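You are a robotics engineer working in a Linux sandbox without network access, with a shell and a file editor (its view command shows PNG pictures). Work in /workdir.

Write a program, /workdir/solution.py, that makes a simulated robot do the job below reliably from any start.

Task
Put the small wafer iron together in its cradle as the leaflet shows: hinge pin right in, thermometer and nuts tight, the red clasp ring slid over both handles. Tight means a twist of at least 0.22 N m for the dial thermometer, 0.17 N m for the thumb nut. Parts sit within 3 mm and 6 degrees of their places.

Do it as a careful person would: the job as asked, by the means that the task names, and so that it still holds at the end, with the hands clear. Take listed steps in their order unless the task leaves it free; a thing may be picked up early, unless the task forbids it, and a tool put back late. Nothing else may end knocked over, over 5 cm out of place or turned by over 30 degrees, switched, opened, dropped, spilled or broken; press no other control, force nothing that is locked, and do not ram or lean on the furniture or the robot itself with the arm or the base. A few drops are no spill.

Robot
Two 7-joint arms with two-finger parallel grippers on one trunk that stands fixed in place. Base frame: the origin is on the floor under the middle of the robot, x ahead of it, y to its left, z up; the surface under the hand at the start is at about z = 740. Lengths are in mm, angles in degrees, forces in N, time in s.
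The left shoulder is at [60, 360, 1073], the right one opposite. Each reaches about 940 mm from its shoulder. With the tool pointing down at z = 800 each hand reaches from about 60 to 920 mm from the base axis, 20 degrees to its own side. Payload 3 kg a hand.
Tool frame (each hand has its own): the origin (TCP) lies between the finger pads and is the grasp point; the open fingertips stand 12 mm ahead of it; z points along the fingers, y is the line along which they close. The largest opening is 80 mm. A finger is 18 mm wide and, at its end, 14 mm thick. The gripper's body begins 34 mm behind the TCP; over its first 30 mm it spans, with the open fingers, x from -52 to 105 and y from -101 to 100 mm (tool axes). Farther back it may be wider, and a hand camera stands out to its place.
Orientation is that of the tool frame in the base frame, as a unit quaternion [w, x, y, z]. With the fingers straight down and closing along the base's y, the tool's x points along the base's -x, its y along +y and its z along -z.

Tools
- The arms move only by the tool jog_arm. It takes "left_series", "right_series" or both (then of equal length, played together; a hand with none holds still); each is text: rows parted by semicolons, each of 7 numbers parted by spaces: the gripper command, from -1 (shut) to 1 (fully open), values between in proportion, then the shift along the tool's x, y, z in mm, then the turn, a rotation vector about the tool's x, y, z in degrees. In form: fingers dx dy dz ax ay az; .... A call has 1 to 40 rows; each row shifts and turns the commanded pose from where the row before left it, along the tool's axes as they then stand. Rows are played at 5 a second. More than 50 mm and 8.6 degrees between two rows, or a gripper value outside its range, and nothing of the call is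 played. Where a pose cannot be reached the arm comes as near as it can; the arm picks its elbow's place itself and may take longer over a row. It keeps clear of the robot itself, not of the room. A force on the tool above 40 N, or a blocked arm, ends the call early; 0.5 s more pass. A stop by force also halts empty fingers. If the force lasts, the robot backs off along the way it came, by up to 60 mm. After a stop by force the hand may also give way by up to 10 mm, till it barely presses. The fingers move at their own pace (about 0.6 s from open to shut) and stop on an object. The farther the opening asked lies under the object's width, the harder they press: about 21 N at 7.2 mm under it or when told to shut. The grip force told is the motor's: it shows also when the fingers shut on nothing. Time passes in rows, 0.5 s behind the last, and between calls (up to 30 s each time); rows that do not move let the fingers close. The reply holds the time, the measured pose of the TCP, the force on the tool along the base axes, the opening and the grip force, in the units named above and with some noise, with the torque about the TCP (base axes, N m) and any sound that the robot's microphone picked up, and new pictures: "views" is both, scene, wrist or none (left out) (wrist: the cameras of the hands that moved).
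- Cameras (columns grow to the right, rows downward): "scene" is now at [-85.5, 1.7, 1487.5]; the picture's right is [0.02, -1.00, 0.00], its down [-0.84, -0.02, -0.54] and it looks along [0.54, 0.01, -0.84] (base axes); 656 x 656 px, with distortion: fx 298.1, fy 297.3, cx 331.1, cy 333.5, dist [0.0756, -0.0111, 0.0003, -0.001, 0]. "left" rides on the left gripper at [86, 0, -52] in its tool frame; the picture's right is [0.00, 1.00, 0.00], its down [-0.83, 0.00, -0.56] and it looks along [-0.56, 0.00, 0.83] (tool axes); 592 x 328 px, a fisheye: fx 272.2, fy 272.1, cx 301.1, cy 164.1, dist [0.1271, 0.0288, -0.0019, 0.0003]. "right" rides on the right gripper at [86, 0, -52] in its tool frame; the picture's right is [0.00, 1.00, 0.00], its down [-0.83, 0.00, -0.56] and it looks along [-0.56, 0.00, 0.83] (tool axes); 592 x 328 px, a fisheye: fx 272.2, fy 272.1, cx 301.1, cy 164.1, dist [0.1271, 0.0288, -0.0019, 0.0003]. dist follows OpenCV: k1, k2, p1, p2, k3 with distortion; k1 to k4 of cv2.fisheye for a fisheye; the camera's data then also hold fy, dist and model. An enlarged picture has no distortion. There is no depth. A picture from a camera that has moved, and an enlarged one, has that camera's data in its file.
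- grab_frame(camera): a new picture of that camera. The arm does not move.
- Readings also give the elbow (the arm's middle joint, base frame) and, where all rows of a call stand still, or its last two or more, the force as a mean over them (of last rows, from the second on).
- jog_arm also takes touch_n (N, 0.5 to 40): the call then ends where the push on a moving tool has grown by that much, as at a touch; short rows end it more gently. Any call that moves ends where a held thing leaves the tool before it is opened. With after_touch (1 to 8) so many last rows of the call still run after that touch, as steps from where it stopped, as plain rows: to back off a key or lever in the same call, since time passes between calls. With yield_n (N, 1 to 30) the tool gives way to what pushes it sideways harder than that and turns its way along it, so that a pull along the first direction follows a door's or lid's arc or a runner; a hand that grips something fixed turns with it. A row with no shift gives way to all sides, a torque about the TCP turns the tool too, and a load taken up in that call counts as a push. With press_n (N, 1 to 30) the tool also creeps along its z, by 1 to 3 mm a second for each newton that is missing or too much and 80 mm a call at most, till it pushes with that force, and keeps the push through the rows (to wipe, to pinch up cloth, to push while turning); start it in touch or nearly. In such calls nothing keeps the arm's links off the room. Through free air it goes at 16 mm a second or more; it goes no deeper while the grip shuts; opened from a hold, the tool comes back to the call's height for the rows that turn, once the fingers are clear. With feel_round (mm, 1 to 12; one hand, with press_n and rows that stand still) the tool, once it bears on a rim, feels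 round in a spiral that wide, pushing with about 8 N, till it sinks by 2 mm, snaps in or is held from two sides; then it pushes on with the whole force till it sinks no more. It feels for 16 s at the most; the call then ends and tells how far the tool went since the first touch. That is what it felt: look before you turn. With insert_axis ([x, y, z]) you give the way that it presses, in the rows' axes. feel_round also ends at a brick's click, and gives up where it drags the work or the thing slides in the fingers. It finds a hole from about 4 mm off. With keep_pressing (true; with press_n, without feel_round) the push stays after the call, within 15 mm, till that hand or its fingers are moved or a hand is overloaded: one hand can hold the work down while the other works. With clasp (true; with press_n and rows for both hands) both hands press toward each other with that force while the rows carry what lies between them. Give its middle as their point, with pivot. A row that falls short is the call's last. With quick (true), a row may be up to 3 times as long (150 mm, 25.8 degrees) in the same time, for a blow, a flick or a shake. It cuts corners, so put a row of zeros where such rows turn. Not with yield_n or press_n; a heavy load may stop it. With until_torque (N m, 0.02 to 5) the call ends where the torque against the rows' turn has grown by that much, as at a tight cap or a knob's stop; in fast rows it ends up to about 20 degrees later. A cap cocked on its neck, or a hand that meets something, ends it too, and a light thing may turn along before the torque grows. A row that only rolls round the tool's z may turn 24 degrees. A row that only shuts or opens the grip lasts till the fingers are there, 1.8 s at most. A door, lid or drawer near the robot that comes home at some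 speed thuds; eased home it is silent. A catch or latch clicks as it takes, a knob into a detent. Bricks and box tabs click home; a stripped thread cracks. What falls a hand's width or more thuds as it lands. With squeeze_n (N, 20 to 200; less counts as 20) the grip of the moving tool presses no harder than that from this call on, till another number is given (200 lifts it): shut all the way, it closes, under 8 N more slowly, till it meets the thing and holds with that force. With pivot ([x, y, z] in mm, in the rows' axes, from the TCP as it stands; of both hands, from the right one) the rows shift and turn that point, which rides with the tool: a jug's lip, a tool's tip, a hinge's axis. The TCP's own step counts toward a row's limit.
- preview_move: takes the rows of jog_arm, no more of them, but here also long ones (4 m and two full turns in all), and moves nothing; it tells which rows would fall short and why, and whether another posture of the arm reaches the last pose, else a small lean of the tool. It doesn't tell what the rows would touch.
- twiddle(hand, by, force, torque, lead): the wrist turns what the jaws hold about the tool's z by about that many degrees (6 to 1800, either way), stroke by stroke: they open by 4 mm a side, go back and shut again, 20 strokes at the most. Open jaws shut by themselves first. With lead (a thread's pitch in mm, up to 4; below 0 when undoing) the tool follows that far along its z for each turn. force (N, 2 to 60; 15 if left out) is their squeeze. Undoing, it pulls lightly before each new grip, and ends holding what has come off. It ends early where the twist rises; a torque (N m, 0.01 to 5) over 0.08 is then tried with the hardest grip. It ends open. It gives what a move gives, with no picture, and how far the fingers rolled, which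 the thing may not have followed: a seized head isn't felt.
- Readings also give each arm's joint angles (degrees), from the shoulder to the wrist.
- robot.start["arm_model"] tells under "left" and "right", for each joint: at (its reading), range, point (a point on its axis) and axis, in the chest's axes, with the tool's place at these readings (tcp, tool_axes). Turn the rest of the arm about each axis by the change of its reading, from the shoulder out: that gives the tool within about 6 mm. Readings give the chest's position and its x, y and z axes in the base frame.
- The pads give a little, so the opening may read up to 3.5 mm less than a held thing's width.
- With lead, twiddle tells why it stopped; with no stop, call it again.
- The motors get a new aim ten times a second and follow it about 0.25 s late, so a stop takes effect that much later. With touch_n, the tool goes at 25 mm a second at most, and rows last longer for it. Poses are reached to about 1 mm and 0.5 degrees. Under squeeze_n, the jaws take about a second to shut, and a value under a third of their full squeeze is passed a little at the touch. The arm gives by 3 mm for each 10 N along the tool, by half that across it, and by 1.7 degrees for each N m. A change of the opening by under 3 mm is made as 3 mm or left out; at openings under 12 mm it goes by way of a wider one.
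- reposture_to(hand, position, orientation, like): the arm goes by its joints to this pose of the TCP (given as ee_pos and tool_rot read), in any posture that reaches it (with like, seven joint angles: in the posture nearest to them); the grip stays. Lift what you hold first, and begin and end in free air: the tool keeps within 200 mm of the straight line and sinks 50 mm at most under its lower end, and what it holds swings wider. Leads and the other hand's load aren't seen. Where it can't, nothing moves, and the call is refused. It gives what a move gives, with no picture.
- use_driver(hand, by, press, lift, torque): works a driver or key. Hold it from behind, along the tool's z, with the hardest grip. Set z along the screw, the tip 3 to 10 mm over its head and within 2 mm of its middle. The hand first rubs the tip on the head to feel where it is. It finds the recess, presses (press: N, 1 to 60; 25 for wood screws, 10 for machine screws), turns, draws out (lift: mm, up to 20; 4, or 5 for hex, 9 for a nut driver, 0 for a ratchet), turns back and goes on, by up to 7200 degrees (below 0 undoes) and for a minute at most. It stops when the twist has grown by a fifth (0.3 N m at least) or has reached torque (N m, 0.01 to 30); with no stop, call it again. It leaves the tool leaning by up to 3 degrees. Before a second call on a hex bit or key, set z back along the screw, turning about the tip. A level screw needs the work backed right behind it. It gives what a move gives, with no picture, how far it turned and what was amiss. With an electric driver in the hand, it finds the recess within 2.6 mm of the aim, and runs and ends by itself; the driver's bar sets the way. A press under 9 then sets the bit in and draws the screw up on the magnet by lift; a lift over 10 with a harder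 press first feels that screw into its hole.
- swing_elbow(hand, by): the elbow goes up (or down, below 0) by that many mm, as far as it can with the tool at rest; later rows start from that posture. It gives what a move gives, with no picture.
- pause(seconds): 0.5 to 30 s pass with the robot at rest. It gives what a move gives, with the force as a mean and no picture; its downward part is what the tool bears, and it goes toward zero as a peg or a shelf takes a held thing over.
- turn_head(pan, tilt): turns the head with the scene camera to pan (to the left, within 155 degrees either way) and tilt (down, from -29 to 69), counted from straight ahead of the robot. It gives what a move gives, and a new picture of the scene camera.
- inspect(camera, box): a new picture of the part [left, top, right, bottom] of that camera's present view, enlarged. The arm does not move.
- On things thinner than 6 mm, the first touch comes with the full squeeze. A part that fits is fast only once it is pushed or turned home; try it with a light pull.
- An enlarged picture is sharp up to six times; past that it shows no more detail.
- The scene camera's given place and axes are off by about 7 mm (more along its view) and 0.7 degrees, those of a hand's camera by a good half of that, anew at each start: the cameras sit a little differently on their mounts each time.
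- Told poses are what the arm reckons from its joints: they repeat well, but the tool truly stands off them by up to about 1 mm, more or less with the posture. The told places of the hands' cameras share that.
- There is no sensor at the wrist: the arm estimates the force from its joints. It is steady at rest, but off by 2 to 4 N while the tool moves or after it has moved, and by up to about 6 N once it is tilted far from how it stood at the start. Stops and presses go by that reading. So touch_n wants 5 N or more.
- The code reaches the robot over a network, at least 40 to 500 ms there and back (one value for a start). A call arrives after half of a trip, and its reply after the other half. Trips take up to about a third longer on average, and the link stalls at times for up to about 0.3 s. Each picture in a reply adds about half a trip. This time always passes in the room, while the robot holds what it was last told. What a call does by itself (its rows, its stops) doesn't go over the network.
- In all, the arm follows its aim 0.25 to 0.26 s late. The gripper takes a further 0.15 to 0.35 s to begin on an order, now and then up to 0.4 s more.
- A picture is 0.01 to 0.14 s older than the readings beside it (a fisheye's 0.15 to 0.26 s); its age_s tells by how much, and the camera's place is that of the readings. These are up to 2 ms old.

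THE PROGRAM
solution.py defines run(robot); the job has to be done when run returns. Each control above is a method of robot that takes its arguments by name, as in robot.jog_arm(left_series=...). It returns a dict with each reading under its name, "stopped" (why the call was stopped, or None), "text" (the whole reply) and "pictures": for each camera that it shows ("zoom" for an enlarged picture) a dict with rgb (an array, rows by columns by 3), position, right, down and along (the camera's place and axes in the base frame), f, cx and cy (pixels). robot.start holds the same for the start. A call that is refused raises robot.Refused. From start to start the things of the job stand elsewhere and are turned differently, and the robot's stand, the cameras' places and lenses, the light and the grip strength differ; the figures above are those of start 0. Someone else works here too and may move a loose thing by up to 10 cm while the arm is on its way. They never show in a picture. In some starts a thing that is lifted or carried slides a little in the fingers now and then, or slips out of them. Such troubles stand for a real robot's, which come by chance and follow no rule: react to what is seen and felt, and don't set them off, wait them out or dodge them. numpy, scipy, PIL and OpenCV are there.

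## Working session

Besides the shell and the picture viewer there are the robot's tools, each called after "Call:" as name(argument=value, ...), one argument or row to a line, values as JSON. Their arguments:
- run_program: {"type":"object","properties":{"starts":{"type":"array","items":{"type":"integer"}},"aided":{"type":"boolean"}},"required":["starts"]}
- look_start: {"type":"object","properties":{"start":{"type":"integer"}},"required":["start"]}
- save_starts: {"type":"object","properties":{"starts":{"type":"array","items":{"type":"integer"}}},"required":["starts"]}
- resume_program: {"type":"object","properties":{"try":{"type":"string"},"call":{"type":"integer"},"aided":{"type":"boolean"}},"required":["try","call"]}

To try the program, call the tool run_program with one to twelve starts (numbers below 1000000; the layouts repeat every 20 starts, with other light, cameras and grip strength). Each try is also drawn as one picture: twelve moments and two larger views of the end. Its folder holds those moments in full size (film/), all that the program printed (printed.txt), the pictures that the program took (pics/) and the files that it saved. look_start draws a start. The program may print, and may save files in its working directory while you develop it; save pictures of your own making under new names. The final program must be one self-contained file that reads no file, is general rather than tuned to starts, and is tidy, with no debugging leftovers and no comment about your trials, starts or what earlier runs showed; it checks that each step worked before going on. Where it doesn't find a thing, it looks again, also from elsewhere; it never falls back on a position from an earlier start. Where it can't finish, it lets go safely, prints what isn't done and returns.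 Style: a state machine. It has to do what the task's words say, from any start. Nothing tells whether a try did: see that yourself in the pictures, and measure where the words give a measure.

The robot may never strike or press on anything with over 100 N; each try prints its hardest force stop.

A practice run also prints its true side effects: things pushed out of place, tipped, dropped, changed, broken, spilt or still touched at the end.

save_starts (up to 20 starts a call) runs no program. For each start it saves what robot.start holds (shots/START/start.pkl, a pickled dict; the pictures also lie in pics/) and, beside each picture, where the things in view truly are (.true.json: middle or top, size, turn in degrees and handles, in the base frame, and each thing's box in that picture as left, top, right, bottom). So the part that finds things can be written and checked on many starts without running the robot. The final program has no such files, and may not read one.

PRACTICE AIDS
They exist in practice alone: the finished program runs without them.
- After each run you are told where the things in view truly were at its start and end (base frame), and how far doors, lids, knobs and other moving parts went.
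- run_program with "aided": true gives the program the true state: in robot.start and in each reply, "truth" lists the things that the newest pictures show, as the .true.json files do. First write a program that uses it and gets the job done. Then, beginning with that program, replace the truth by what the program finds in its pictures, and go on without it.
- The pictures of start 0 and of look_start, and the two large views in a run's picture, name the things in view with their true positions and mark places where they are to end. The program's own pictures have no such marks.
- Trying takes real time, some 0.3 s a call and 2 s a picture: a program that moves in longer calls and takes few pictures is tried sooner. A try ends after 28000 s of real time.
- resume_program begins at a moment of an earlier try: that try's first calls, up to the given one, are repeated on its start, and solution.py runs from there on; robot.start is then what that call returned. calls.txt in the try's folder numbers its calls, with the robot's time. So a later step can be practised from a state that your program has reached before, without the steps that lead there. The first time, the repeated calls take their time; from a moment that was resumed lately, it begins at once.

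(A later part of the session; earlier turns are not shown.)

```bash
cd /workdir; cp -r src dev/src_v3; cat src/10_geometry.py src/20_shapes.py src/30_models.py
```

```text
"""Puts the small wafer iron together in its cradle, in the order of its leaflet.

Every part has a model of its edges and colours. The head camera finds the parts roughly and the hand cameras
measure them, on the table, in the fingers and on the iron. A state machine (class Job) fetches one part after
the other, feels it home, screws it tight where the leaflet asks for that, and looks whether it sits right.
Lengths are in mm and angles in degrees; poses are 4 x 4 matrices, in the base frame unless said otherwise.
"""
import collections
import contextlib
import functools
import itertools

import cv2
import numpy as np
from scipy.spatial import KDTree
from scipy.spatial.transform import Rotation

TABLE = 740.0
UP = np.array([0.0, 0.0, 1.0])
inv = np.linalg.inv
norm = np.linalg.norm


# ---------------------------------------------------------------- geometry

def unit(v):
    v = np.asarray(v, float)
    return v / np.maximum(norm(v, axis=-1, keepdims=True), 1e-12)


def pose(shift=(0, 0, 0), turn=(0, 0, 0)):
    """A 4 x 4 pose from a shift and a rotation vector in degrees."""
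    T = np.eye(4)
    T[:3, :3] = Rotation.from_rotvec(np.radians(turn)).as_matrix()
    T[:3, 3] = shift
    return T


def frame(origin, x, z):
    """The pose at origin whose z axis is z and whose x axis lies nearest to x."""
    T = pose(origin)
    z = unit(z)
    y = unit(np.cross(z, x))
    T[:3, :3] = np.column_stack([np.cross(y, z), y, z])
    return T


def apply(T, points):
    return np.asarray(points, float) @ T[:3, :3].T + T[:3, 3]


def placed(T, origin):
    """T's orientation at another origin."""
    T = T.copy()
    T[:3, 3] = origin
    return T


def shifted(T, shift):
    return placed(T, T[:3, 3] + shift)


def raised(T, by):
    return shifted(T, by * UP)


def above(T, other):
    """T, raised if need be to the other pose's level."""
    return raised(T, max(0, other[2, 3] - T[2, 3]))


def nudged(T, twist):
    """T shifted and turned about its own origin, both along the parent's axes."""
    return placed(pose(turn=twist[3:]) @ T, T[:3, 3] + twist[:3])


def rotation_of(T):
    return np.degrees(Rotation.from_matrix(T[:3, :3]).as_rotvec())


def angle_between(a, b):
    return np.degrees(np.arccos(np.clip(unit(a) @ unit(b), -1, 1)))


def bearing(v):
    return np.degrees(np.arctan2(v[1], v[0]))


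def heading(degrees):
    return np.array([np.cos(np.radians(degrees)), np.sin(np.radians(degrees)), 0.0])


def wrap(degrees):
    return (degrees + 180) % 360 - 180


def hand_pose(origin, yaw=0.0, lean=0.0):
    """Fingers down. At yaw 0 the camera is on the robot's side; a positive lean lifts it."""
    return pose(origin, (0, 0, yaw)) @ pose(turn=(0, 180 + lean, 0))


def yaw_of(T):
    """A tool's orientation is a yaw and a swing, the tilt that follows it."""
    return np.degrees(np.arctan2(-T[1, 0] - T[0, 1], T[1, 1] - T[0, 0]))


def swing_of(T):
    return rotation_of(inv(hand_pose((0, 0, 0), yaw_of(T))) @ T)


# ---------------------------------------------------------------- shapes

class Shape:
    """Points along a thing's edges, each with its tangent and the normals of the two faces that
    meet there, and the convex solids (as half spaces) that the thing is made of."""

    def __init__(self, points, tangents, faces, creases, solids=()):
        self.points, self.tangents, self.faces, self.creases = points, tangents, faces, creases
        self.solids = list(solids)

    def __add__(self, other):
        return Shape(np.concatenate([self.points, other.points]),
                     np.concatenate([self.tangents, other.tangents]),
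                     np.concatenate([self.faces, other.faces]),
                     np.concatenate([self.creases, other.creases]), self.solids + other.solids)

    def at(self, T):
        R, shift = T[:3, :3], T[:3, 3]
        return Shape(apply(T, self.points), self.tangents @ R.T, self.faces @ R.T, self.creases,
                     [(n @ R.T, d + n @ R.T @ shift) for n, d in self.solids])

    def __radd__(self, zero):
        return self

    def around(self, point, distance):
        """The same solids with only those edges that lie within distance of point."""
        kept = norm(self.points - point, axis=1) < distance
        return Shape(self.points[kept], self.tangents[kept], self.faces[kept], self.creases[kept], self.solids)

    def unseen(self):
        """The same solids, which hide what is behind them, with no edges of their own."""
        return self.around(0, 0)

    def bare(self):
        """The same edges with no solids, so that those inside holes show."""
        return Shape(self.points, self.tangents, self.faces, self.creases)

    def hides(self, points, eye):
        hidden = np.zeros(len(points), bool)
        for normals, offsets in self.solids:
            outside = points @ normals.T - offsets + 0.15
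            rate = (eye - points) @ normals.T
            crossing = -outside / np.where(abs(rate) < 1e-9, 1e-9, rate)
            hidden |= (np.where(rate <= -1e-9, crossing, 0).max(1, initial=0)
                       < np.where(rate > -1e-9, crossing, 1).min(1, initial=1))
        return hidden

    def visible(self, eye, creases=True):
        """Indices of the edge points that show from eye as an outline or, if asked for, a crease."""
        facing = np.einsum('nkj,nj->nk', self.faces, eye - self.points) > 0
        index = np.flatnonzero((facing[:, 0] != facing[:, 1]) | (facing.all(1) & self.creases & creases))
        return index[~self.hides(self.points[index], eye)]


def loft(rings, pitch, creases=()):
    """A convex solid through level rings of corners, sampled about every pitch mm."""
    V = np.array(rings, float)
    W = np.roll(V, -1, 1)
    side = unit(np.cross(W[:-1] - V[:-1] + W[1:] - V[1:], V[1:] - V[:-1]))
    cap = np.broadcast_to(UP, V[:1].shape)
    layers = np.concatenate([-cap, side, cap])
    edges = []
    for k, i in np.ndindex(V.shape[:2]):
        edges.append((V[k, i], W[k, i], layers[k, i], layers[k + 1, i], k in creases))
        if k + 1 < len(V):
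            edges.append((V[k, i], V[k + 1, i], side[k, i - 1], side[k, i], False))
    samples = []
    for a, b, first, second, crease in edges:
        count = max(1, round(norm(b - a) / pitch))
        samples += [(a + (b - a) * (j + 0.5) / count, unit(b - a), (first, second), crease)
                    for j in range(count)]
    normals = np.concatenate([side.reshape(-1, 3), [-UP, UP]])
    offsets = np.r_[(side * V[:-1]).sum(2).ravel(), -V[0, 0, 2], V[-1, 0, 2]]
    return Shape(*map(np.array, zip(*samples)), [(normals, offsets)])


def circle(radius, z, count):
    a = np.arange(count) * 2 * np.pi / count
    return np.column_stack([radius * np.cos(a), radius * np.sin(a), np.full(count, z)])


def lathe(profile, pitch, creases=()):
    """A turned solid from (radius, z) pairs."""
    count = int(np.clip(2 * np.pi * max(r for r, _ in profile) / pitch, 16, 96))
    swell = 1 / np.cos(np.pi / count)
    return loft([circle(r * swell, z, count) for r, z in profile], pitch, creases)


def prism(outline, z0, z1, pitch, creases=()):
    return loft([[(x, y, z) for x, y in outline] for z in (z0, z1)], pitch, creases)


def box(x0, x1, y0, y1, z0, z1, pitch=3.0, creases=()):
    return prism([(x0, y0), (x1, y0), (x1, y1), (x0, y1)], z0, z1, pitch, creases)


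def rounded(x0, x1, half, r):
    corners = [(x1 - r, r - half), (x1 - r, half - r), (x0 + r, half - r), (x0 + r, r - half)]
    return [corner + r * heading(90 * (k - 1) + a)[:2]
            for k, corner in enumerate(corners) for a in (0, 30, 60, 90)]


def marks(corners, pitch, facing=1):
    """A closed line that shows on a level face, such as the mouth of a hole."""
    corners = np.array(corners, float)
    samples = [(a + (b - a) * (j + 0.5) / count, unit(b - a))
               for a, b in zip(corners, np.roll(corners, -1, 0))
               for count in [round(norm(b - a) / pitch)] for j in range(count)]
    return Shape(*map(np.array, zip(*samples)), np.tile(facing * UP, (len(samples), 2, 1)),
                 np.ones(len(samples), bool))


def rim(radius, z, facing=1, count=24):
    return marks(circle(radius / np.cos(np.pi / count), z, count), 2 * np.pi * radius / count, facing)


# ---------------------------------------------------------------- the things of the job

def spins(step):
    return [pose(turn=(0, 0, a)) for a in range(0, 360, step)]


def either_way_up(twins, height):
    return twins + [pose((0, 0, height), (180, 0, 0)) @ twin for twin in twins]


class Part:
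    """A kind of thing: its convex pieces with their colours, the edges that show on it, the turns with which
    it can rest on a level top, and its twins, the poses that map it onto itself. Upright black walls mirror
    the wood, so the shape that shows as painted may be less than the pieces."""

    def __init__(self, name, pieces, edges=None, painted=None, hull=(), rests=((0, 0, 0),), twins=(np.eye(4),)):
        self.name, self.pieces, self.twins = name, pieces, twins
        self.round = len(twins) > 4
        self.rests = [pose(turn=turn) for turn in rests]
        whole = sum(shape for shape, _ in pieces)
        self.edges, self.painted = edges or whole, painted or whole
        self.solid = (whole + edges if edges else whole).unseen()
        self.colours = ' '.join(sorted({colour for _, colour in pieces}))
        self.cloud = np.concatenate([self.edges.points, *hull])
        self.low, self.high = self.cloud.min(0), self.cloud.max(0)
        self.centre = (self.low + self.high) / 2
        self.radius = norm(self.cloud - self.centre, axis=1).max()

    def middle(self, T):
        return apply(T, self.centre)

    def foot(self, T):
        return apply(T, self.cloud)[:, 2].min()

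    def lying(self, orientation, spot):
        """The pose with that orientation in which the part lies on spot."""
        T = shifted(orientation, spot - self.middle(orientation))
        return raised(T, spot[2] - self.foot(T))

    def hulls(self, T):
        return [apply(T, shape.points) for shape, _ in self.pieces]


# The iron's frame has its origin under the middle of the lower half, x along the handles, z up.
# The plate's frame lies the same way under the plate. All other parts have z along their hole or shaft.
CRADLE_HEIGHT = 24.7
BOARD_HEIGHT = 8.0
HINGE = np.array([-94.0, 0.0, 19.9])
STUDS = (145.0, 205.0)


def tongue(half, z0, z1):
    return prism([(234, -half), (259, -half), (265.6, -5.2), (265.6, 5.2), (259, half), (234, half)], z0, z1, 2.5)


def cradle():
    shape = box(-82, 80, -82, 82, -CRADLE_HEIGHT, 0) + box(80, 203, -29, 29, -CRADLE_HEIGHT, 0)
    for a in (45, 135, 225, 315):
        shape += box(72, 83, -15, 15, 0, 9).at(pose(turn=(0, 0, a)))
    return shape + box(163, 193, 14.5, 26, 0, 8) + box(163, 193, -26, -14.5, 0, 8)


def lower_half():
    def black(floor):
        lug = lathe([(7.9, 14), (8.9, 15), (8.9, 21.1), (7.9, 22.1)], 2)
        sleeve = loft([[(x, y, z) for x, y in rounded(119.5 + i, 234.5 - i, 14 - i, 3.2 - i)]
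                       for i, z in [(2.5, 0), (0.7, 0.7), (0, max(floor, 2.5)), (0, 10.2), (0.7, 12), (2.5, 12.7)]
                       if z >= floor], 4)
        return [lathe([(71.6, max(floor, 2.5)), (71.6, 12.6)], 4.5, creases=[1]), sleeve,
                box(-104.3, -66, -22, 22, floor / 2, 7, 2.5), tongue(7.4, max(floor, 3.1), 11.2),
                lug.at(pose(HINGE, (90, 0, 0))), lug.at(pose(HINGE, (-90, 0, 0)))]

    bar = box(66, 120, -11, 11, 6, 9.5)
    return Part('lower half', [(bar, 'pale')] + [(shape, 'black') for shape in black(0)],
                sum(black(0)) + bar + rim(66.8, 12.6, count=48) + cradle().unseen(), sum(black(8)) + bar,
                hull=[cradle().points])


def upper_plate():
    knuckle = lathe([(7, -13), (8, -12), (8, 12), (7, 13)], 2).at(pose((-94, 0, 8.5), (90, 0, 0)))
    black = [lathe([(71.2, 1), (71.2, 11), (69.7, 12.5)], 4.5), box(-87, -66, -12.2, 12.2, 5.5, 12.4, 2.5), knuckle]
    stud = lathe([(2.9, 12.3), (2.9, 35), (2.9, 49.5), (1.8, 50.9)], 2, creases=[1, 3])
    pale = [box(70, 234.4, -11, 11, 11.8, 12.3), tongue(7.9, 11.8, 12.3),
            lathe([(11.1, 12.5), (11.1, 31.6), (9.1, 33.7)], 2, creases=[0, 1]),
            lathe([(2.9, 33.7), (2.9, 44), (1.8, 45.5)], 2, creases=[2]), *[stud.at(pose((x, 0, 0))) for x in STUDS]]
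    return Part('upper plate', [(shape, 'black') for shape in black] + [(shape, 'pale') for shape in pale],
                hull=[circle(66, 0, 48)])


def hinge_pin():
    shaft, point = lathe([(2.45, 17.9), (2.45, 65.8)], 4), lathe([(2.45, 65.8), (1, 69.9)], 0.4)
    head = lathe([(6.9, 0), (7.85, 1), (7.85, 16.9), (6.9, 17.9)], 2, creases=[0])
    return Part('hinge pin', [(shaft + point, 'pale'), (head, 'brass')], rests=[(0, 90, 0), (0, 96, 0)],
                twins=spins(15))


def heat_cover():
    sheet, hub = lathe([(68.2, 2.5), (68.2, 4)], 5), lathe([(16.2, 8.4), (16.2, 20.8)], 2.5)
    mouth = lathe([(16.2, 8.4), (16.2, 22.4)], 2.5, creases=[1]).bare() + rim(11.45, 22.4, count=32)
    return Part('heat cover', [(sheet, 'pale'), (hub, 'pale')], sheet + hub.unseen() + mouth,
                hull=[circle(16, 0, 24)], twins=spins(15))


def thermometer():
    body = lathe([(21.4, 13), (21.5, 22.3), (20.2, 24)], 2.5, creases=[2]) + lathe([(15.2, 0.5), (15.2, 13)], 2.5)
    return Part('thermometer', [(lathe([(21, 21.3), (20.3, 24)], 2.5), 'pale')], body + rim(18.35, 24, count=40),
                hull=[circle(15, 0, 32)], twins=spins(15))


def spacer():
    body = lathe([(7.8, 0), (8.4, 0.6), (8.4, 9.4), (7.8, 10)], 1.5, creases=[0, 3])
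    return Part('spacer', [(body, 'pale')], body.bare() + rim(3.55, 9) + rim(3.55, 1, -1),
                rests=[(0, 0, 0), (0, 90, 0)], twins=either_way_up(spins(15), 10))


def handle_grip():
    outline = rounded(-53.5, 53.5, 14.8, 8.2)
    holes = sum(rim(3.6, 12.5).at(pose((x, 0, 0))) for x in (-30, 30))
    edges = prism(outline, 0.6, 13.4, 3, creases=[1]).bare() + holes + prism(outline, 0.6, 9, 50).unseen()
    return Part('handle grip', [(prism(outline, 9, 13.4, 3), 'black')], edges, hull=[circle(14, 0, 8)],
                twins=spins(180))


def thumb_nut():
    body = lathe([(10.4, 0), (11.3, 1.4), (11.3, 10.6), (10.4, 12)], 1.8, creases=[0, 3])
    return Part('thumb nut', [(body, 'brass')], body + rim(3.2, 12) + rim(3.2, 0, -1),
                rests=[(0, 0, 0), (0, 90, 0)], twins=either_way_up(spins(15), 12))


def clasp_ring():
    walls = [box(-13.3, 13.3, -11.7, -8.9, -6.65, 6.65), box(-13.3, -10.85, -8.9, 8.9, -6.65, 6.65)]
    mouth = marks([(x, y, 6.65) for x, y in rounded(-10.85, 10.85, 8.9, 0.1)], 1.5)
    outside = box(-13.3, 13.3, -11.7, 11.7, -6.65, 6.65, 1.5, creases=[0, 1]).bare()
    return Part('clasp ring', [(wall.at(T), 'red') for wall in walls for T in spins(180)],
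                outside + mouth + mouth.at(pose(turn=(180, 0, 0))),
                rests=[(0, 0, 0), (0, 90, 0), (90, 0, 0)], twins=either_way_up(spins(180), 0))


def parts_board():
    top = [(x, y, BOARD_HEIGHT) for x in range(-102, 105, 6) for y in range(-72, 75, 6)]
    return Part('parts board', [(box(-105, 105, -75, 75, 0, BOARD_HEIGHT, 4), 'brown')], hull=[top],
                twins=spins(180))


def leaflet():
    """Its frame lies under the middle of the lower edge, with x to the back."""
    slope = pose(turn=(0, 27, 0))
    face = apply(slope, [(0, y, z) for y in range(-210, 211, 12) for z in range(0, 297, 12)])
    stand = [(x, y, z) for x in range(0, 200, 12) for y in (-210, 210) for z in range(0, min(2 * x, 265) + 1, 12)]
    return Part('leaflet', [(box(0, 2, -210, 210, 0, 297, 8).at(slope), 'pale')], hull=[face, stand])


LOWER, PLATE, PIN, COVER, DIAL = lower_half(), upper_plate(), hinge_pin(), heat_cover(), thermometer()
SPACER, GRIP, NUT, RING = spacer(), handle_grip(), thumb_nut(), clasp_ring()
BOARD, LEAFLET = parts_board(), leaflet()
```

```bash
cd /workdir; cat src/40_views.py src/50_arm.py
```

```text
# ---------------------------------------------------------------- pictures

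def log_tones(rgb, floor):
    """Lightness, warmth and redness of a picture."""
    red, green, blue = cv2.split(np.log(cv2.GaussianBlur(rgb.astype(np.float32), (0, 0), 0.8) + floor))
    return cv2.merge([(red + green + blue) / 3, red - blue, red - green])


def wood_tone(rgb):
    """The tone of the table top, which fills much of the picture."""
    tones = log_tones(rgb, 8)[::4, ::4].reshape(-1, 3)
    tones = tones[tones[:, 1] > 0.75 * np.percentile(tones[:, 1], 90)]
    return np.median(tones[tones[:, 0] > np.percentile(tones[:, 0], 30)], 0)


def disc(radius):
    return cv2.getStructuringElement(cv2.MORPH_ELLIPSE, (2 * round(radius) + 1,) * 2)


class View:
    """An enlarged picture and the pose of the camera that took it."""

    def __init__(self, picture, camera, wood, tool=None, focus=1.0):
        self.rgb = picture['rgb']
        self.f = picture['f'] * focus
        self.centre = np.array([picture['cx'], picture['cy']])
        self.camera, self.tool = camera, tool
        self.eye = camera[:3, 3]
        self.tones = log_tones(self.rgb, 30) * np.float32([1, 1.5, 1.5])
        light, warmth, redness = cv2.split(log_tones(self.rgb, 8) - wood)
        red = (redness > 0.45) & (redness > 0.7 * warmth)
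        self.masks = dict(black=(light < -0.75) & (warmth < -0.17), pale=(light >= -0.75) & (warmth < -0.27),
                          brass=(warmth > 0.38) & ~red, red=red,
                          brown=(light < -0.42) & (abs(warmth) < 0.2) & (redness > 0.03 + 0.3 * warmth))

    def mask(self, colours):
        return np.any([self.masks[colour] for colour in colours.split()], 0)

    def pixels(self, points, to_camera):
        q = apply(to_camera, points)
        return q[..., :2] / np.maximum(q[..., 2:], 1.0) * self.f + self.centre

    def project(self, points):
        return self.pixels(points, inv(self.camera))

    def inside(self, pixels, margin=4):
        return ((pixels > margin) & (pixels < len(self.rgb) - 1 - margin)).all(-1)

    def shows(self, part, T, blocked=None):
        """The share of the part that lies within the picture and not where it is blocked."""
        pixels = self.project(apply(T, part.cloud))
        columns, rows = np.int32(pixels[self.inside(pixels)]).T
        return (len(rows) - (0 if blocked is None else blocked[rows, columns].sum())) / len(pixels)

    def on_level(self, pixel, z):
        ray = self.camera[:3, :3] @ np.r_[(pixel - self.centre) / self.f, 1]
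        return self.eye + ray * (z - self.eye[2]) / ray[2]

    def scale_at(self, point):
        return self.f / max(apply(inv(self.camera), point)[2], 1.0)

    def covered(self, clouds, margin):
        """Where the hulls of the point clouds show, widened by margin pixels."""
        mask = np.zeros(self.rgb.shape[:2], np.uint8)
        for cloud in clouds:
            cloud = cloud[apply(inv(self.camera), cloud)[:, 2] > 20]
            if len(cloud):
                cv2.fillConvexPoly(mask, cv2.convexHull(np.int32(self.project(cloud))), 1)
        return cv2.dilate(mask, disc(margin)) > 0

    def outline(self, shape, to_camera, creases=True):
        """The shape's visible edge points: indices, pixels, outward normals and pixels per mm."""
        index = shape.visible(inv(to_camera)[:3, 3], creases)
        index = index[self.inside(self.pixels(shape.points[index], to_camera))]
        points = shape.points[index]
        pixels = self.pixels(points, to_camera)
        normals = unit(self.pixels(points + 0.1 * shape.tangents[index], to_camera) - pixels)[:, ::-1] * [1, -1]
        outward = self.pixels(points + 0.1 * shape.faces[index].sum(1), to_camera) - pixels
        normals[(normals * outward).sum(1) < 0] *= -1
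        return index, pixels, normals, self.f / apply(to_camera, points)[:, 2]

    @staticmethod
    def profiles(image, pixels, normals, steps):
        """The image along each normal, smoothed across it."""
        total = 0
        for aside in (-2, 0, 2):
            xy = (pixels + aside * normals[:, ::-1] * [1, -1])[:, None] + normals[:, None] * steps[:, None]
            total = total + cv2.remap(image, xy.astype(np.float32), None, cv2.INTER_LINEAR,
                                      borderMode=cv2.BORDER_REPLICATE)
        return total / 3

    def edges_near(self, pixels, normals, reach, colours=None):
        """Offset to the likeliest edge along each normal within reach pixels, and its clarity.
        With colours, an edge is where these colours end."""
        steps = np.arange(-int(reach) - 2, int(reach) + 2.1, 0.5)
        if colours:
            mask = cv2.GaussianBlur(self.mask(colours).astype(np.float32), (0, 0), 1.2)
            profile = self.profiles(mask, pixels, normals, steps)
            slope = np.maximum(profile[:, :-4] - profile[:, 4:], 0) / 4
        else:
            profile = self.profiles(self.tones, pixels, normals, steps)
            slope = norm(profile[:, 4:] - profile[:, :-4], axis=2)
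        before, here, after = slope[:, :-2], slope[:, 1:-1], slope[:, 2:]
        steps = steps[3:-3]
        merit = (here >= before) * (here > after) * np.sqrt(here) * np.exp(-1.4 * (steps / reach) ** 2)
        best = np.arange(len(pixels)), merit.argmax(1)
        a, b, c = before[best], here[best], after[best]
        offset = steps[best[1]] + 0.25 * np.clip((a - c) / np.minimum(a - 2 * b + c, -1e-9), -2, 2)
        return offset, np.clip((b - 0.025) / 0.08, 0, 1) * (merit[best] > 0)


def adjust(part, views, to_camera, spread, reach, screens=0):
    """Finds the parameters, each expected within its spread of zero, with which
    to_camera(parameters, view) lays the part on the views: first on the borders of its colours,
    from reach mm away, then on all edges. screens are shapes in the part's frame that hide some of it.
    Gives the parameters with the share of the outline that fits."""
    spread = np.maximum(spread, 1e-4)
    x = np.zeros(len(spread))
    while reach > 0.45:
        shape = screens + (part.painted if reach >= 2 else part.edges)
        gaps, weights, slopes, blur = [], [], [], []
        for view in views:
            index, pixels, normals, scale = view.outline(shape, to_camera(x, view), creases=reach < 2)
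            if len(index) == 0:
                continue
            offset, clarity = view.edges_near(pixels, normals, max(3, reach * np.median(scale)),
                                              part.colours if reach >= 2 else None)
            moved = [view.pixels(shape.points[index], to_camera(x + step, view)) - pixels
                     for step in 0.01 * np.eye(len(x))]
            slopes.append(np.einsum('knj,nj->nk', moved, normals) * 100 / scale[:, None])
            gaps.append(offset / scale)
            weights.append(clarity)
            blur.append(np.maximum(0.3, 1 / scale))
        if not gaps:
            return x, 0.0
        gaps, weights, slopes, blur = map(np.concatenate, (gaps, weights, slopes, blur))
        step = np.zeros(len(x))
        for _ in range(6):
            miss = gaps - slopes @ step
            trust = weights / (1 + (miss / np.maximum(0.3 * reach, 0.5 * blur)) ** 2) / (2 * blur) ** 2
            step = np.linalg.solve(slopes.T @ (slopes * trust[:, None]) + np.diag(spread ** -2),
                                   slopes.T @ (trust * gaps) - x / spread ** 2)
        x += step
        reach *= 0.75
    return x, float(np.mean(weights / (1 + ((gaps - slopes @ step) / blur) ** 4)))


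def refine(part, views, guess, spread, reach=5.0, screens=None):
    """The pose near guess that fits the views, and how well it does. screens are in the base frame.
    The arm's readings err a little, so the views may be shifted a little against each other."""
    def to_camera(x, view):
        slack = np.r_[0, 0, 0, x[6:]].reshape(-1, 3)
        return inv(view.camera) @ shifted(nudged(guess, x[:6]), slack[views.index(view)] - slack.mean(0))

    x, match = adjust(part, views, to_camera, np.r_[spread, [0.3] * 3 * len(views[1:])], reach,
                      screens.unseen().at(inv(guess)) if screens else 0)
    return nudged(guess, x[:6]), match


def examine(part, views, guess, screens):
    """Like refine, for a loose part. A small one may also lie on another side, or lean on something."""
    spread = [8, 8, 5, 12, 12, 12] if part.radius < 40 else [8, 8, 3, 3, 3, 8]
    fits = [refine(part, views, guess, spread, 8, screens)]
    if part.radius < 20:
        middle = part.middle(fits[0][0])
        leaning = [pose(turn=tilt * heading(a)) @ guess for tilt in (25, 50) for a in range(0, 360, 45)]
        fits += [refine(part, views, shifted(way, middle - part.middle(way)), spread, 4, screens)
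                 for way in ways_to_lie(part)[::2] + leaning]
    fits.sort(key=lambda fit: -fit[1])
    return max(fits[:1] + [refine(part, views, T, spread, 1.9, screens) for T, _ in fits[:3]], key=lambda fit: fit[1])


def fit_camera(views, iron):
    """The hand camera's mount and focal scale, and the iron's pose, from views of the lower half."""
    def to_camera(x, view):
        slack = x[13:].reshape(-1, 3)[views.index(view)]
        camera = shifted(view.tool, slack) @ MOUNT @ pose(x[6:9], x[9:12])
        return np.diag([1 + x[12] / 100] * 2 + [1, 1]) @ inv(camera) @ nudged(iron, x[:6])

    spread = [20, 20, 0.7, 0.1, 0.1, 4] + [4, 4, 7] + [0.4] * 3 + [0.7] + [0.3] * 3 * len(views)
    x, match = adjust(LOWER, views, to_camera, spread, 25)
    return MOUNT @ pose(x[6:9], x[9:12]), 1 + x[12] / 100, nudged(iron, x[:6]), match


def likeness(part, view, unknown, poses, play):
    """Shifts each pose over its level, by about play mm at most, till the part's colours overlap the view's
    best; pixels that are unknown do not count. Gives the best overlap and its pose."""
    middle = np.mean([part.middle(T) for T in poses], 0)
    half = 24 if part.radius < 100 else 56
    zoom = half / (1.2 * part.radius * view.scale_at(middle))
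    warp = np.column_stack([zoom * np.eye(2), 1.8 * half - zoom * view.project(middle)])

    def patch(mask):
        return cv2.warpAffine(np.float32(mask), warp, (int(3.6 * half),) * 2)

    def overlap(image, stencil):
        return cv2.matchTemplate(image, np.float32(stencil), cv2.TM_CCORR)

    colours = part.colours.split()
    known, seen = patch(~unknown), [patch(view.masks[colour] & ~unknown) for colour in colours]
    clutter = patch(view.mask('black pale ' + part.colours) & ~unknown)
    best = 0.0, poses[0]
    for T in poses:
        paint = np.zeros((2 * half, 2 * half), np.uint8)
        for shape, colour in part.pieces:
            corners = (view.project(apply(T, shape.points)) - view.project(part.middle(T))) * zoom + half
            cv2.fillConvexPoly(paint, cv2.convexHull(np.int32(corners * 8)), 1 + colours.index(colour), shift=3)
        around = (cv2.dilate(paint, disc(4)) > 0) & (cv2.dilate(paint, disc(1)) == 0)
        hits = sum(overlap(image, paint == k + 1) for k, image in enumerate(seen))
        filled = hits / np.maximum(overlap(known, paint > 0), 0.5 * np.count_nonzero(paint))
        spilt = overlap(clutter, around) / np.maximum(overlap(known, around), 1)
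        start = zoom * view.project(part.middle(T)) + warp[:, 2] - half
        allowed = cv2.circle(np.zeros(filled.shape, np.uint8), np.int32(start.round()).tolist(),
                             round(play * half / 1.2 / part.radius), 1, -1)
        _, score, _, corner = cv2.minMaxLoc(filled * (1 - spilt) * allowed)
        if score > best[0]:
            pixel = (np.add(corner, half) - warp[:, 2]) / zoom
            best = score, shifted(T, view.on_level(pixel, part.middle(T)[2]) - part.middle(T))
    return best


def ways_to_lie(part):
    """Orientations that cover how the part may lie on a level top."""
    step = 15 if part.radius < 70 else 4
    span = 360 if len(part.twins) in (1, 24) else 180
    return [pose(turn=(0, 0, yaw)) @ rest for rest in part.rests
            for yaw in range(0, 1 if part.round and rest[2, 2] > 0.99 else span, step)]


def spot(part, view, unknown, level_at):
    """The places in the view where the part seems to lie, best first, each with its likeness."""
    scale = view.scale_at(view.on_level(view.centre, TABLE))
    shape, colour = max(part.pieces, key=lambda piece: np.prod(np.ptp(piece[0].points, axis=0) + 2))
    sides = np.sort(np.ptp(shape.points, axis=0))
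    mask = np.uint8(view.masks[colour] & ~unknown)
    if part.radius < 40:
        mask = cv2.morphologyEx(mask, cv2.MORPH_TOPHAT, np.ones((round(2.6 * part.radius * scale) | 1,) * 2))
    mask = cv2.morphologyEx(mask, cv2.MORPH_OPEN, disc(max(1, 0.8 * scale)))
    _, _, stats, centroids = cv2.connectedComponentsWithStats(mask)
    found = []
    for area, centroid in zip(stats[1:, 4], centroids[1:]):
        point = view.on_level(centroid, TABLE + 10)
        if 0.15 < area / view.scale_at(point) ** 2 / (sides[1] * sides[2]) < 3 and 150 < point[0] < 1100:
            level = level_at(point)
            seed = (shape.points.min(0) + shape.points.max(0)) / 2
            poses = [part.lying(T, np.r_[0, 0, level]) for T in ways_to_lie(part)]
            poses = [shifted(T, view.on_level(centroid, apply(T, seed)[2]) - apply(T, seed)) for T in poses]
            found.append(likeness(part, view, unknown, poses, 25))
    return sorted(found, key=lambda entry: -entry[0])


def track(part, view, centred, last, screens):
    """Like refine, for a half of the iron, which is mostly hidden. It may have slid and swung within its
    play round the pose centred, but is most likely where it was last."""
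    shape = screens.unseen() + part.edges.at(last)
    index, _, normals, scale = view.outline(shape, inv(view.camera))
    if len(index) < 20:
        return last, 0.0
    points, across = apply(inv(last), shape.points[index]), np.array([-0.6, 0.6]) * np.median(scale)

    def contrast(x, y, swing):
        T = centred @ pose(HINGE + (x, y, 0), (0, 0, np.degrees(swing / 300))) @ pose(-HINGE)
        moved = apply(T, points)
        sides = view.profiles(view.tones, view.project(moved), normals, across)
        likely = 1 - norm(moved - shape.points[index], axis=1).mean() / 150
        return np.minimum(norm(sides[:, 0] - sides[:, 1], axis=1), 0.25).mean() * likely, T

    most = 8 if part.name == LOWER.name else 16
    shifts = itertools.product(range(-3, 4), range(-4, 5), range(-most, most + 1))
    best = max(itertools.starmap(contrast, shifts), key=lambda entry: entry[0])[1]
    return refine(part, [view], best, [1, 1, 0.5, 0.1, 0.1, 0.3], 1.5, screens)


# ---------------------------------------------------------------- arms and cameras

class Trouble(Exception):
    """The step in hand did not work out; the state machine decides what follows."""


class Blocked(Trouble):
    """An arm did not get to the pose that it was sent to."""

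    def __init__(self, arm, goal, why):
        super().__init__(f'the {arm.side} arm did not get through: {why}')
        arm.mishaps.append(goal)
        arm.was_blocked = True


MOUNT = frame((86.4, 0, -52.1), (0, 1, 0), (-0.5622, 0, 0.827))
FLANGE = (0, 0, -207)


def camera_pose(picture):
    return frame(picture['position'], picture['right'], picture['along'])


def enlarge(robot, name, lens, camera, point, span):
    """An enlarged picture about span mm wide around point."""
    x, y, depth = apply(inv(camera), point)
    ends = np.array([[x - span / 2, y], [x + span / 2, y]]) / max(depth, 20)
    radius = norm(ends, axis=1, keepdims=True) + 1e-9
    bent = np.arctan(radius) if lens.get('model') == 'fisheye' else radius
    k1, k2 = lens.get('dist', (0, 0))[:2]
    ends *= bent * (1 + k1 * bent ** 2 + k2 * bent ** 4) / radius
    (left, v0), (right, v1) = ends * lens['f'] + [lens['cx'], lens['cy']]
    rows, columns = lens['rgb'].shape[:2]
    left = int(np.clip(left, 0, columns - 40))
    right = int(np.clip(right, left + 40, columns))
    middle = int(np.clip((v0 + v1) / 2, 8, rows - 8))
    return robot.inspect(camera=name, box=[left, middle - 8, right, middle + 8])['pictures']['zoom']


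class Head:
    """The scene camera, turned to the table."""

    def __init__(self, robot):
        self.robot = robot
        self.lens = robot.turn_head(pan=0, tilt=48)['pictures']['scene']
        self.correction, self.wood = np.eye(4), None

    def look(self, point, span):
        picture = enlarge(self.robot, 'scene', self.lens, camera_pose(self.lens), point, span)
        if self.wood is None:
            self.wood = wood_tone(picture['rgb'])
        return View(picture, self.correction @ camera_pose(picture), self.wood)

    def align(self, seen, iron):
        """Learns how the camera sits from the lower half, which seemed to be at seen and is at iron."""
        self.wood = None
        view = self.look(apply(seen, (80, 0, 0)), 560)
        guess = shifted(view.camera, (iron - seen)[:3, 3])
        twist, _ = adjust(LOWER, [view], lambda x, _: inv(nudged(guess, x)) @ iron, [9, 9, 9, 0.7, 0.7, 0.7], 14)
        self.correction = nudged(guess, twist) @ inv(view.camera)


class Arm:
    """One arm with its gripper and camera. It keeps track of the commanded pose, from which rows count."""

    def __init__(self, robot, side):
        self.robot, self.side = robot, side
        self.sign = 1 if side == 'left' else -1
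        self.shoulder = np.array([60.0, 360.0 * self.sign, 1073.0])
        self.lens = robot.start['pictures'][side]
        self.mount, self.focus, self.wood = MOUNT, 1.0, None
        self.home = hand_pose((300, 700 * self.sign, 1050))
        self.mishaps = []   # tool poses at which something has gone wrong
        self.was_blocked = False
        self.read(robot.start)
        self.aim, self.opening, self.easy = self.tcp, self.width, self.joints

    def read(self, reply):
        w, x, y, z = reply[self.side + '_tool_rot']
        self.tcp = pose(reply[self.side + '_ee_pos'], Rotation.from_quat([x, y, z, w]).as_rotvec(degrees=True))
        self.width, self.joints = reply[self.side + '_width'], list(reply[self.side + '_joint angles'])
        return reply

    def twist_at(self, T):
        """The yaw of T counted from the middle of the wrist's range, and that middle."""
        middle = bearing(T[:3, 3] - self.shoulder) - 45 * self.sign
        return wrap(yaw_of(T) - middle), middle

    def stretch(self, T):
        """How far the wrist has to be from the shoulder for the tool to stand at T."""
        flange = apply(T, FLANGE) - self.shoulder
        along = flange @ T[:3, 2]
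        return np.hypot(norm(flange - along * T[:3, 2]) - 88, along)

    def room(self, T):
        """How far the wrist is from the other arm's shoulder with the tool at T."""
        return norm(apply(T, FLANGE) - self.shoulder * (1, -1, 1))

    def reaches(self, T):
        return 195 < self.stretch(T) < 700 and abs(self.twist_at(T)[0]) < 148 and self.room(T) > 250

    def mishaps_near(self, T):
        return sum(max(0, 1 - norm(rotation_of(inv(other) @ T)) / 40) for other in self.mishaps
                   if norm((other - T)[:3, 3]) < 25)

    def unease(self, T):
        """What speaks against standing at T: a wrist near its end, a stretched arm, the other arm, mishaps."""
        return (abs(self.twist_at(T)[0]) / 100 + max(0, self.stretch(T) - 660) / 20
                + max(0, 330 - self.room(T)) / 25 + 2.5 * self.mishaps_near(T))

    def is_cramped(self):
        """The first and third joint can run toward their ends, against each other, when the upper arm is upright."""
        return self.was_blocked or max(abs(self.joints[0]), abs(self.joints[2])) > 115

    def unwind(self):
        """Takes an easy posture again, with the tool at home."""
        x, y, z, w = Rotation.from_matrix(self.home[:3, :3]).as_quat().tolist()
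        self.robot.reposture_to(hand=self.side, position=self.home[:3, 3].tolist(), orientation=[w, x, y, z],
                                like=self.easy)
        self.was_blocked = False
        self.rest()

    def way(self, start, goal, step, turn):
        """Poses from start to goal that keep the wrist within its range."""
        yaws = [sum(self.twist_at(T)) for T in (start, goal)]
        swings = [swing_of(T) for T in (start, goal)]
        shift = goal[:3, 3] - start[:3, 3]
        degrees = np.hypot(yaws[1] - yaws[0], norm(swings[1] - swings[0])) * 1.1
        count = int(np.ceil(max(norm(shift) / step, degrees / turn, 1)))
        return [hand_pose(start[:3, 3] + s * shift, yaws[0] + s * (yaws[1] - yaws[0]))
                @ pose(turn=swings[0] + s * (swings[1] - swings[0]))
                for s in np.arange(1, count + 1) / count]

    def way_through(self, goals, step, turn):
        return [T for start, goal in zip([self.aim, *goals], goals) for T in self.way(start, goal, step, turn)]

    def series(self, poses):
        """The rows that lead through the poses, as the argument of a call."""
        steps = [inv(a) @ b for a, b in zip([self.aim] + poses, poses)]
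        rows = [' '.join(f'{v:.4f}' for v in (self.opening / 40 - 1, *S[:3, 3], *rotation_of(S))) for S in steps]
        return {self.side + '_series': '; '.join(rows)}

    def can_follow(self, *goals):
        reply = self.robot.preview_move(**self.series(self.way_through(goals, 120, 24)[:40]))
        return 'every row is in reach' in reply['text']

    def play(self, poses, **options):
        """Runs through the poses. Gives why that was stopped, or None."""
        for first in range(0, len(poses), 40):
            part = poses[first:first + 40]
            reply = self.read(self.robot.jog_arm(**self.series(part), **options))
            stopped = reply['stopped'] or ('out of reach' if 'out of reach' in reply['text'] else None)
            self.aim = self.tcp if stopped or 'press_n' in options else part[-1]
            if stopped:
                return stopped
        return None

    def move(self, *goals, step=40.0, turn=8.0):
        """Moves through free air by way of the goals and settles at the last."""
        poses = self.way_through(goals, step, turn)
        stopped = self.play(poses + poses[-1:])
        if not stopped and 2.5 < norm((self.tcp - self.aim)[:3, 3]) < 20:
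            self.rest()
            stopped = self.play(self.way(self.aim, goals[-1], step, turn) + poses[-1:])
        self.aim = placed(self.aim, self.tcp[:3, 3])
        if stopped and 'left the tool' in stopped:
            raise Trouble('the part has slipped out of the fingers')
        if stopped or norm((self.tcp - goals[-1])[:3, 3]) > 8:
            raise Blocked(self, goals[-1], stopped or 'it fell short')

    def feel(self, goal, force, step=1.5):
        """Creeps toward goal until a touch. Gives how many mm were left to go."""
        along = unit(goal[:3, 3] - self.aim[:3, 3])
        stopped = self.play(self.way(self.aim, goal, step, 2.0), touch_n=force)
        left = (goal[:3, 3] - self.tcp[:3, 3]) @ along
        if stopped and 'line' in stopped:
            self.aim = shifted(goal, -left * along)
        elif not stopped and left > 1.2:
            self.play([shifted(goal, -left * along)])
        return left

    def settle(self, goal, along):
        """Works off what friction leaves of the way to goal, across a direction."""
        for _ in range(5):
            miss = self.tcp[:3, 3] - goal[:3, 3]
            if norm(np.cross(miss, along)) < 0.35:
                break
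            self.aim = shifted(goal, 0.7 * (miss - (miss @ along) * along))
            self.play([shifted(goal, -2 * along), goal, goal])
        self.aim = goal

    def rest(self):
        """Waits a moment and goes on from where the tool then is."""
        self.read(self.robot.pause(seconds=0.5))
        self.aim = self.tcp

    def set_opening(self, width):
        self.opening = float(np.clip(width, 0, 80))
        self.play([self.aim])

    def screw(self, turns, torque):
        """Screws down what is between the fingers. Gives the turns rolled and why that ended early, or None."""
        reply = self.read(self.robot.twiddle(hand=self.side, by=min(round(360 * turns), 1800), lead=1.0, torque=torque))
        self.aim, self.opening = self.tcp, self.width
        return abs(reply['fingers rolled']) / 360, reply['stopped']

    def look(self, point, span):
        picture = enlarge(self.robot, self.side, self.lens, self.tcp @ self.mount, point, span)
        tool = placed(camera_pose(picture) @ inv(MOUNT), self.tcp[:3, 3])
        if self.wood is None:
            self.wood = wood_tone(picture['rgb'])
        return View(picture, tool @ self.mount, self.wood, tool, self.focus)


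def viewpoint(point, distance, yaw=0.0, slant=30.0, lean=0.0):
    """The tool pose from which the hand camera sees point at a distance, slant degrees off the tool's axis."""
    sight = MOUNT[:3, 3] + distance * np.array([-np.sin(np.radians(slant)), 0, np.cos(np.radians(slant))])
    return hand_pose(point, yaw, lean) @ pose(-sight)
```

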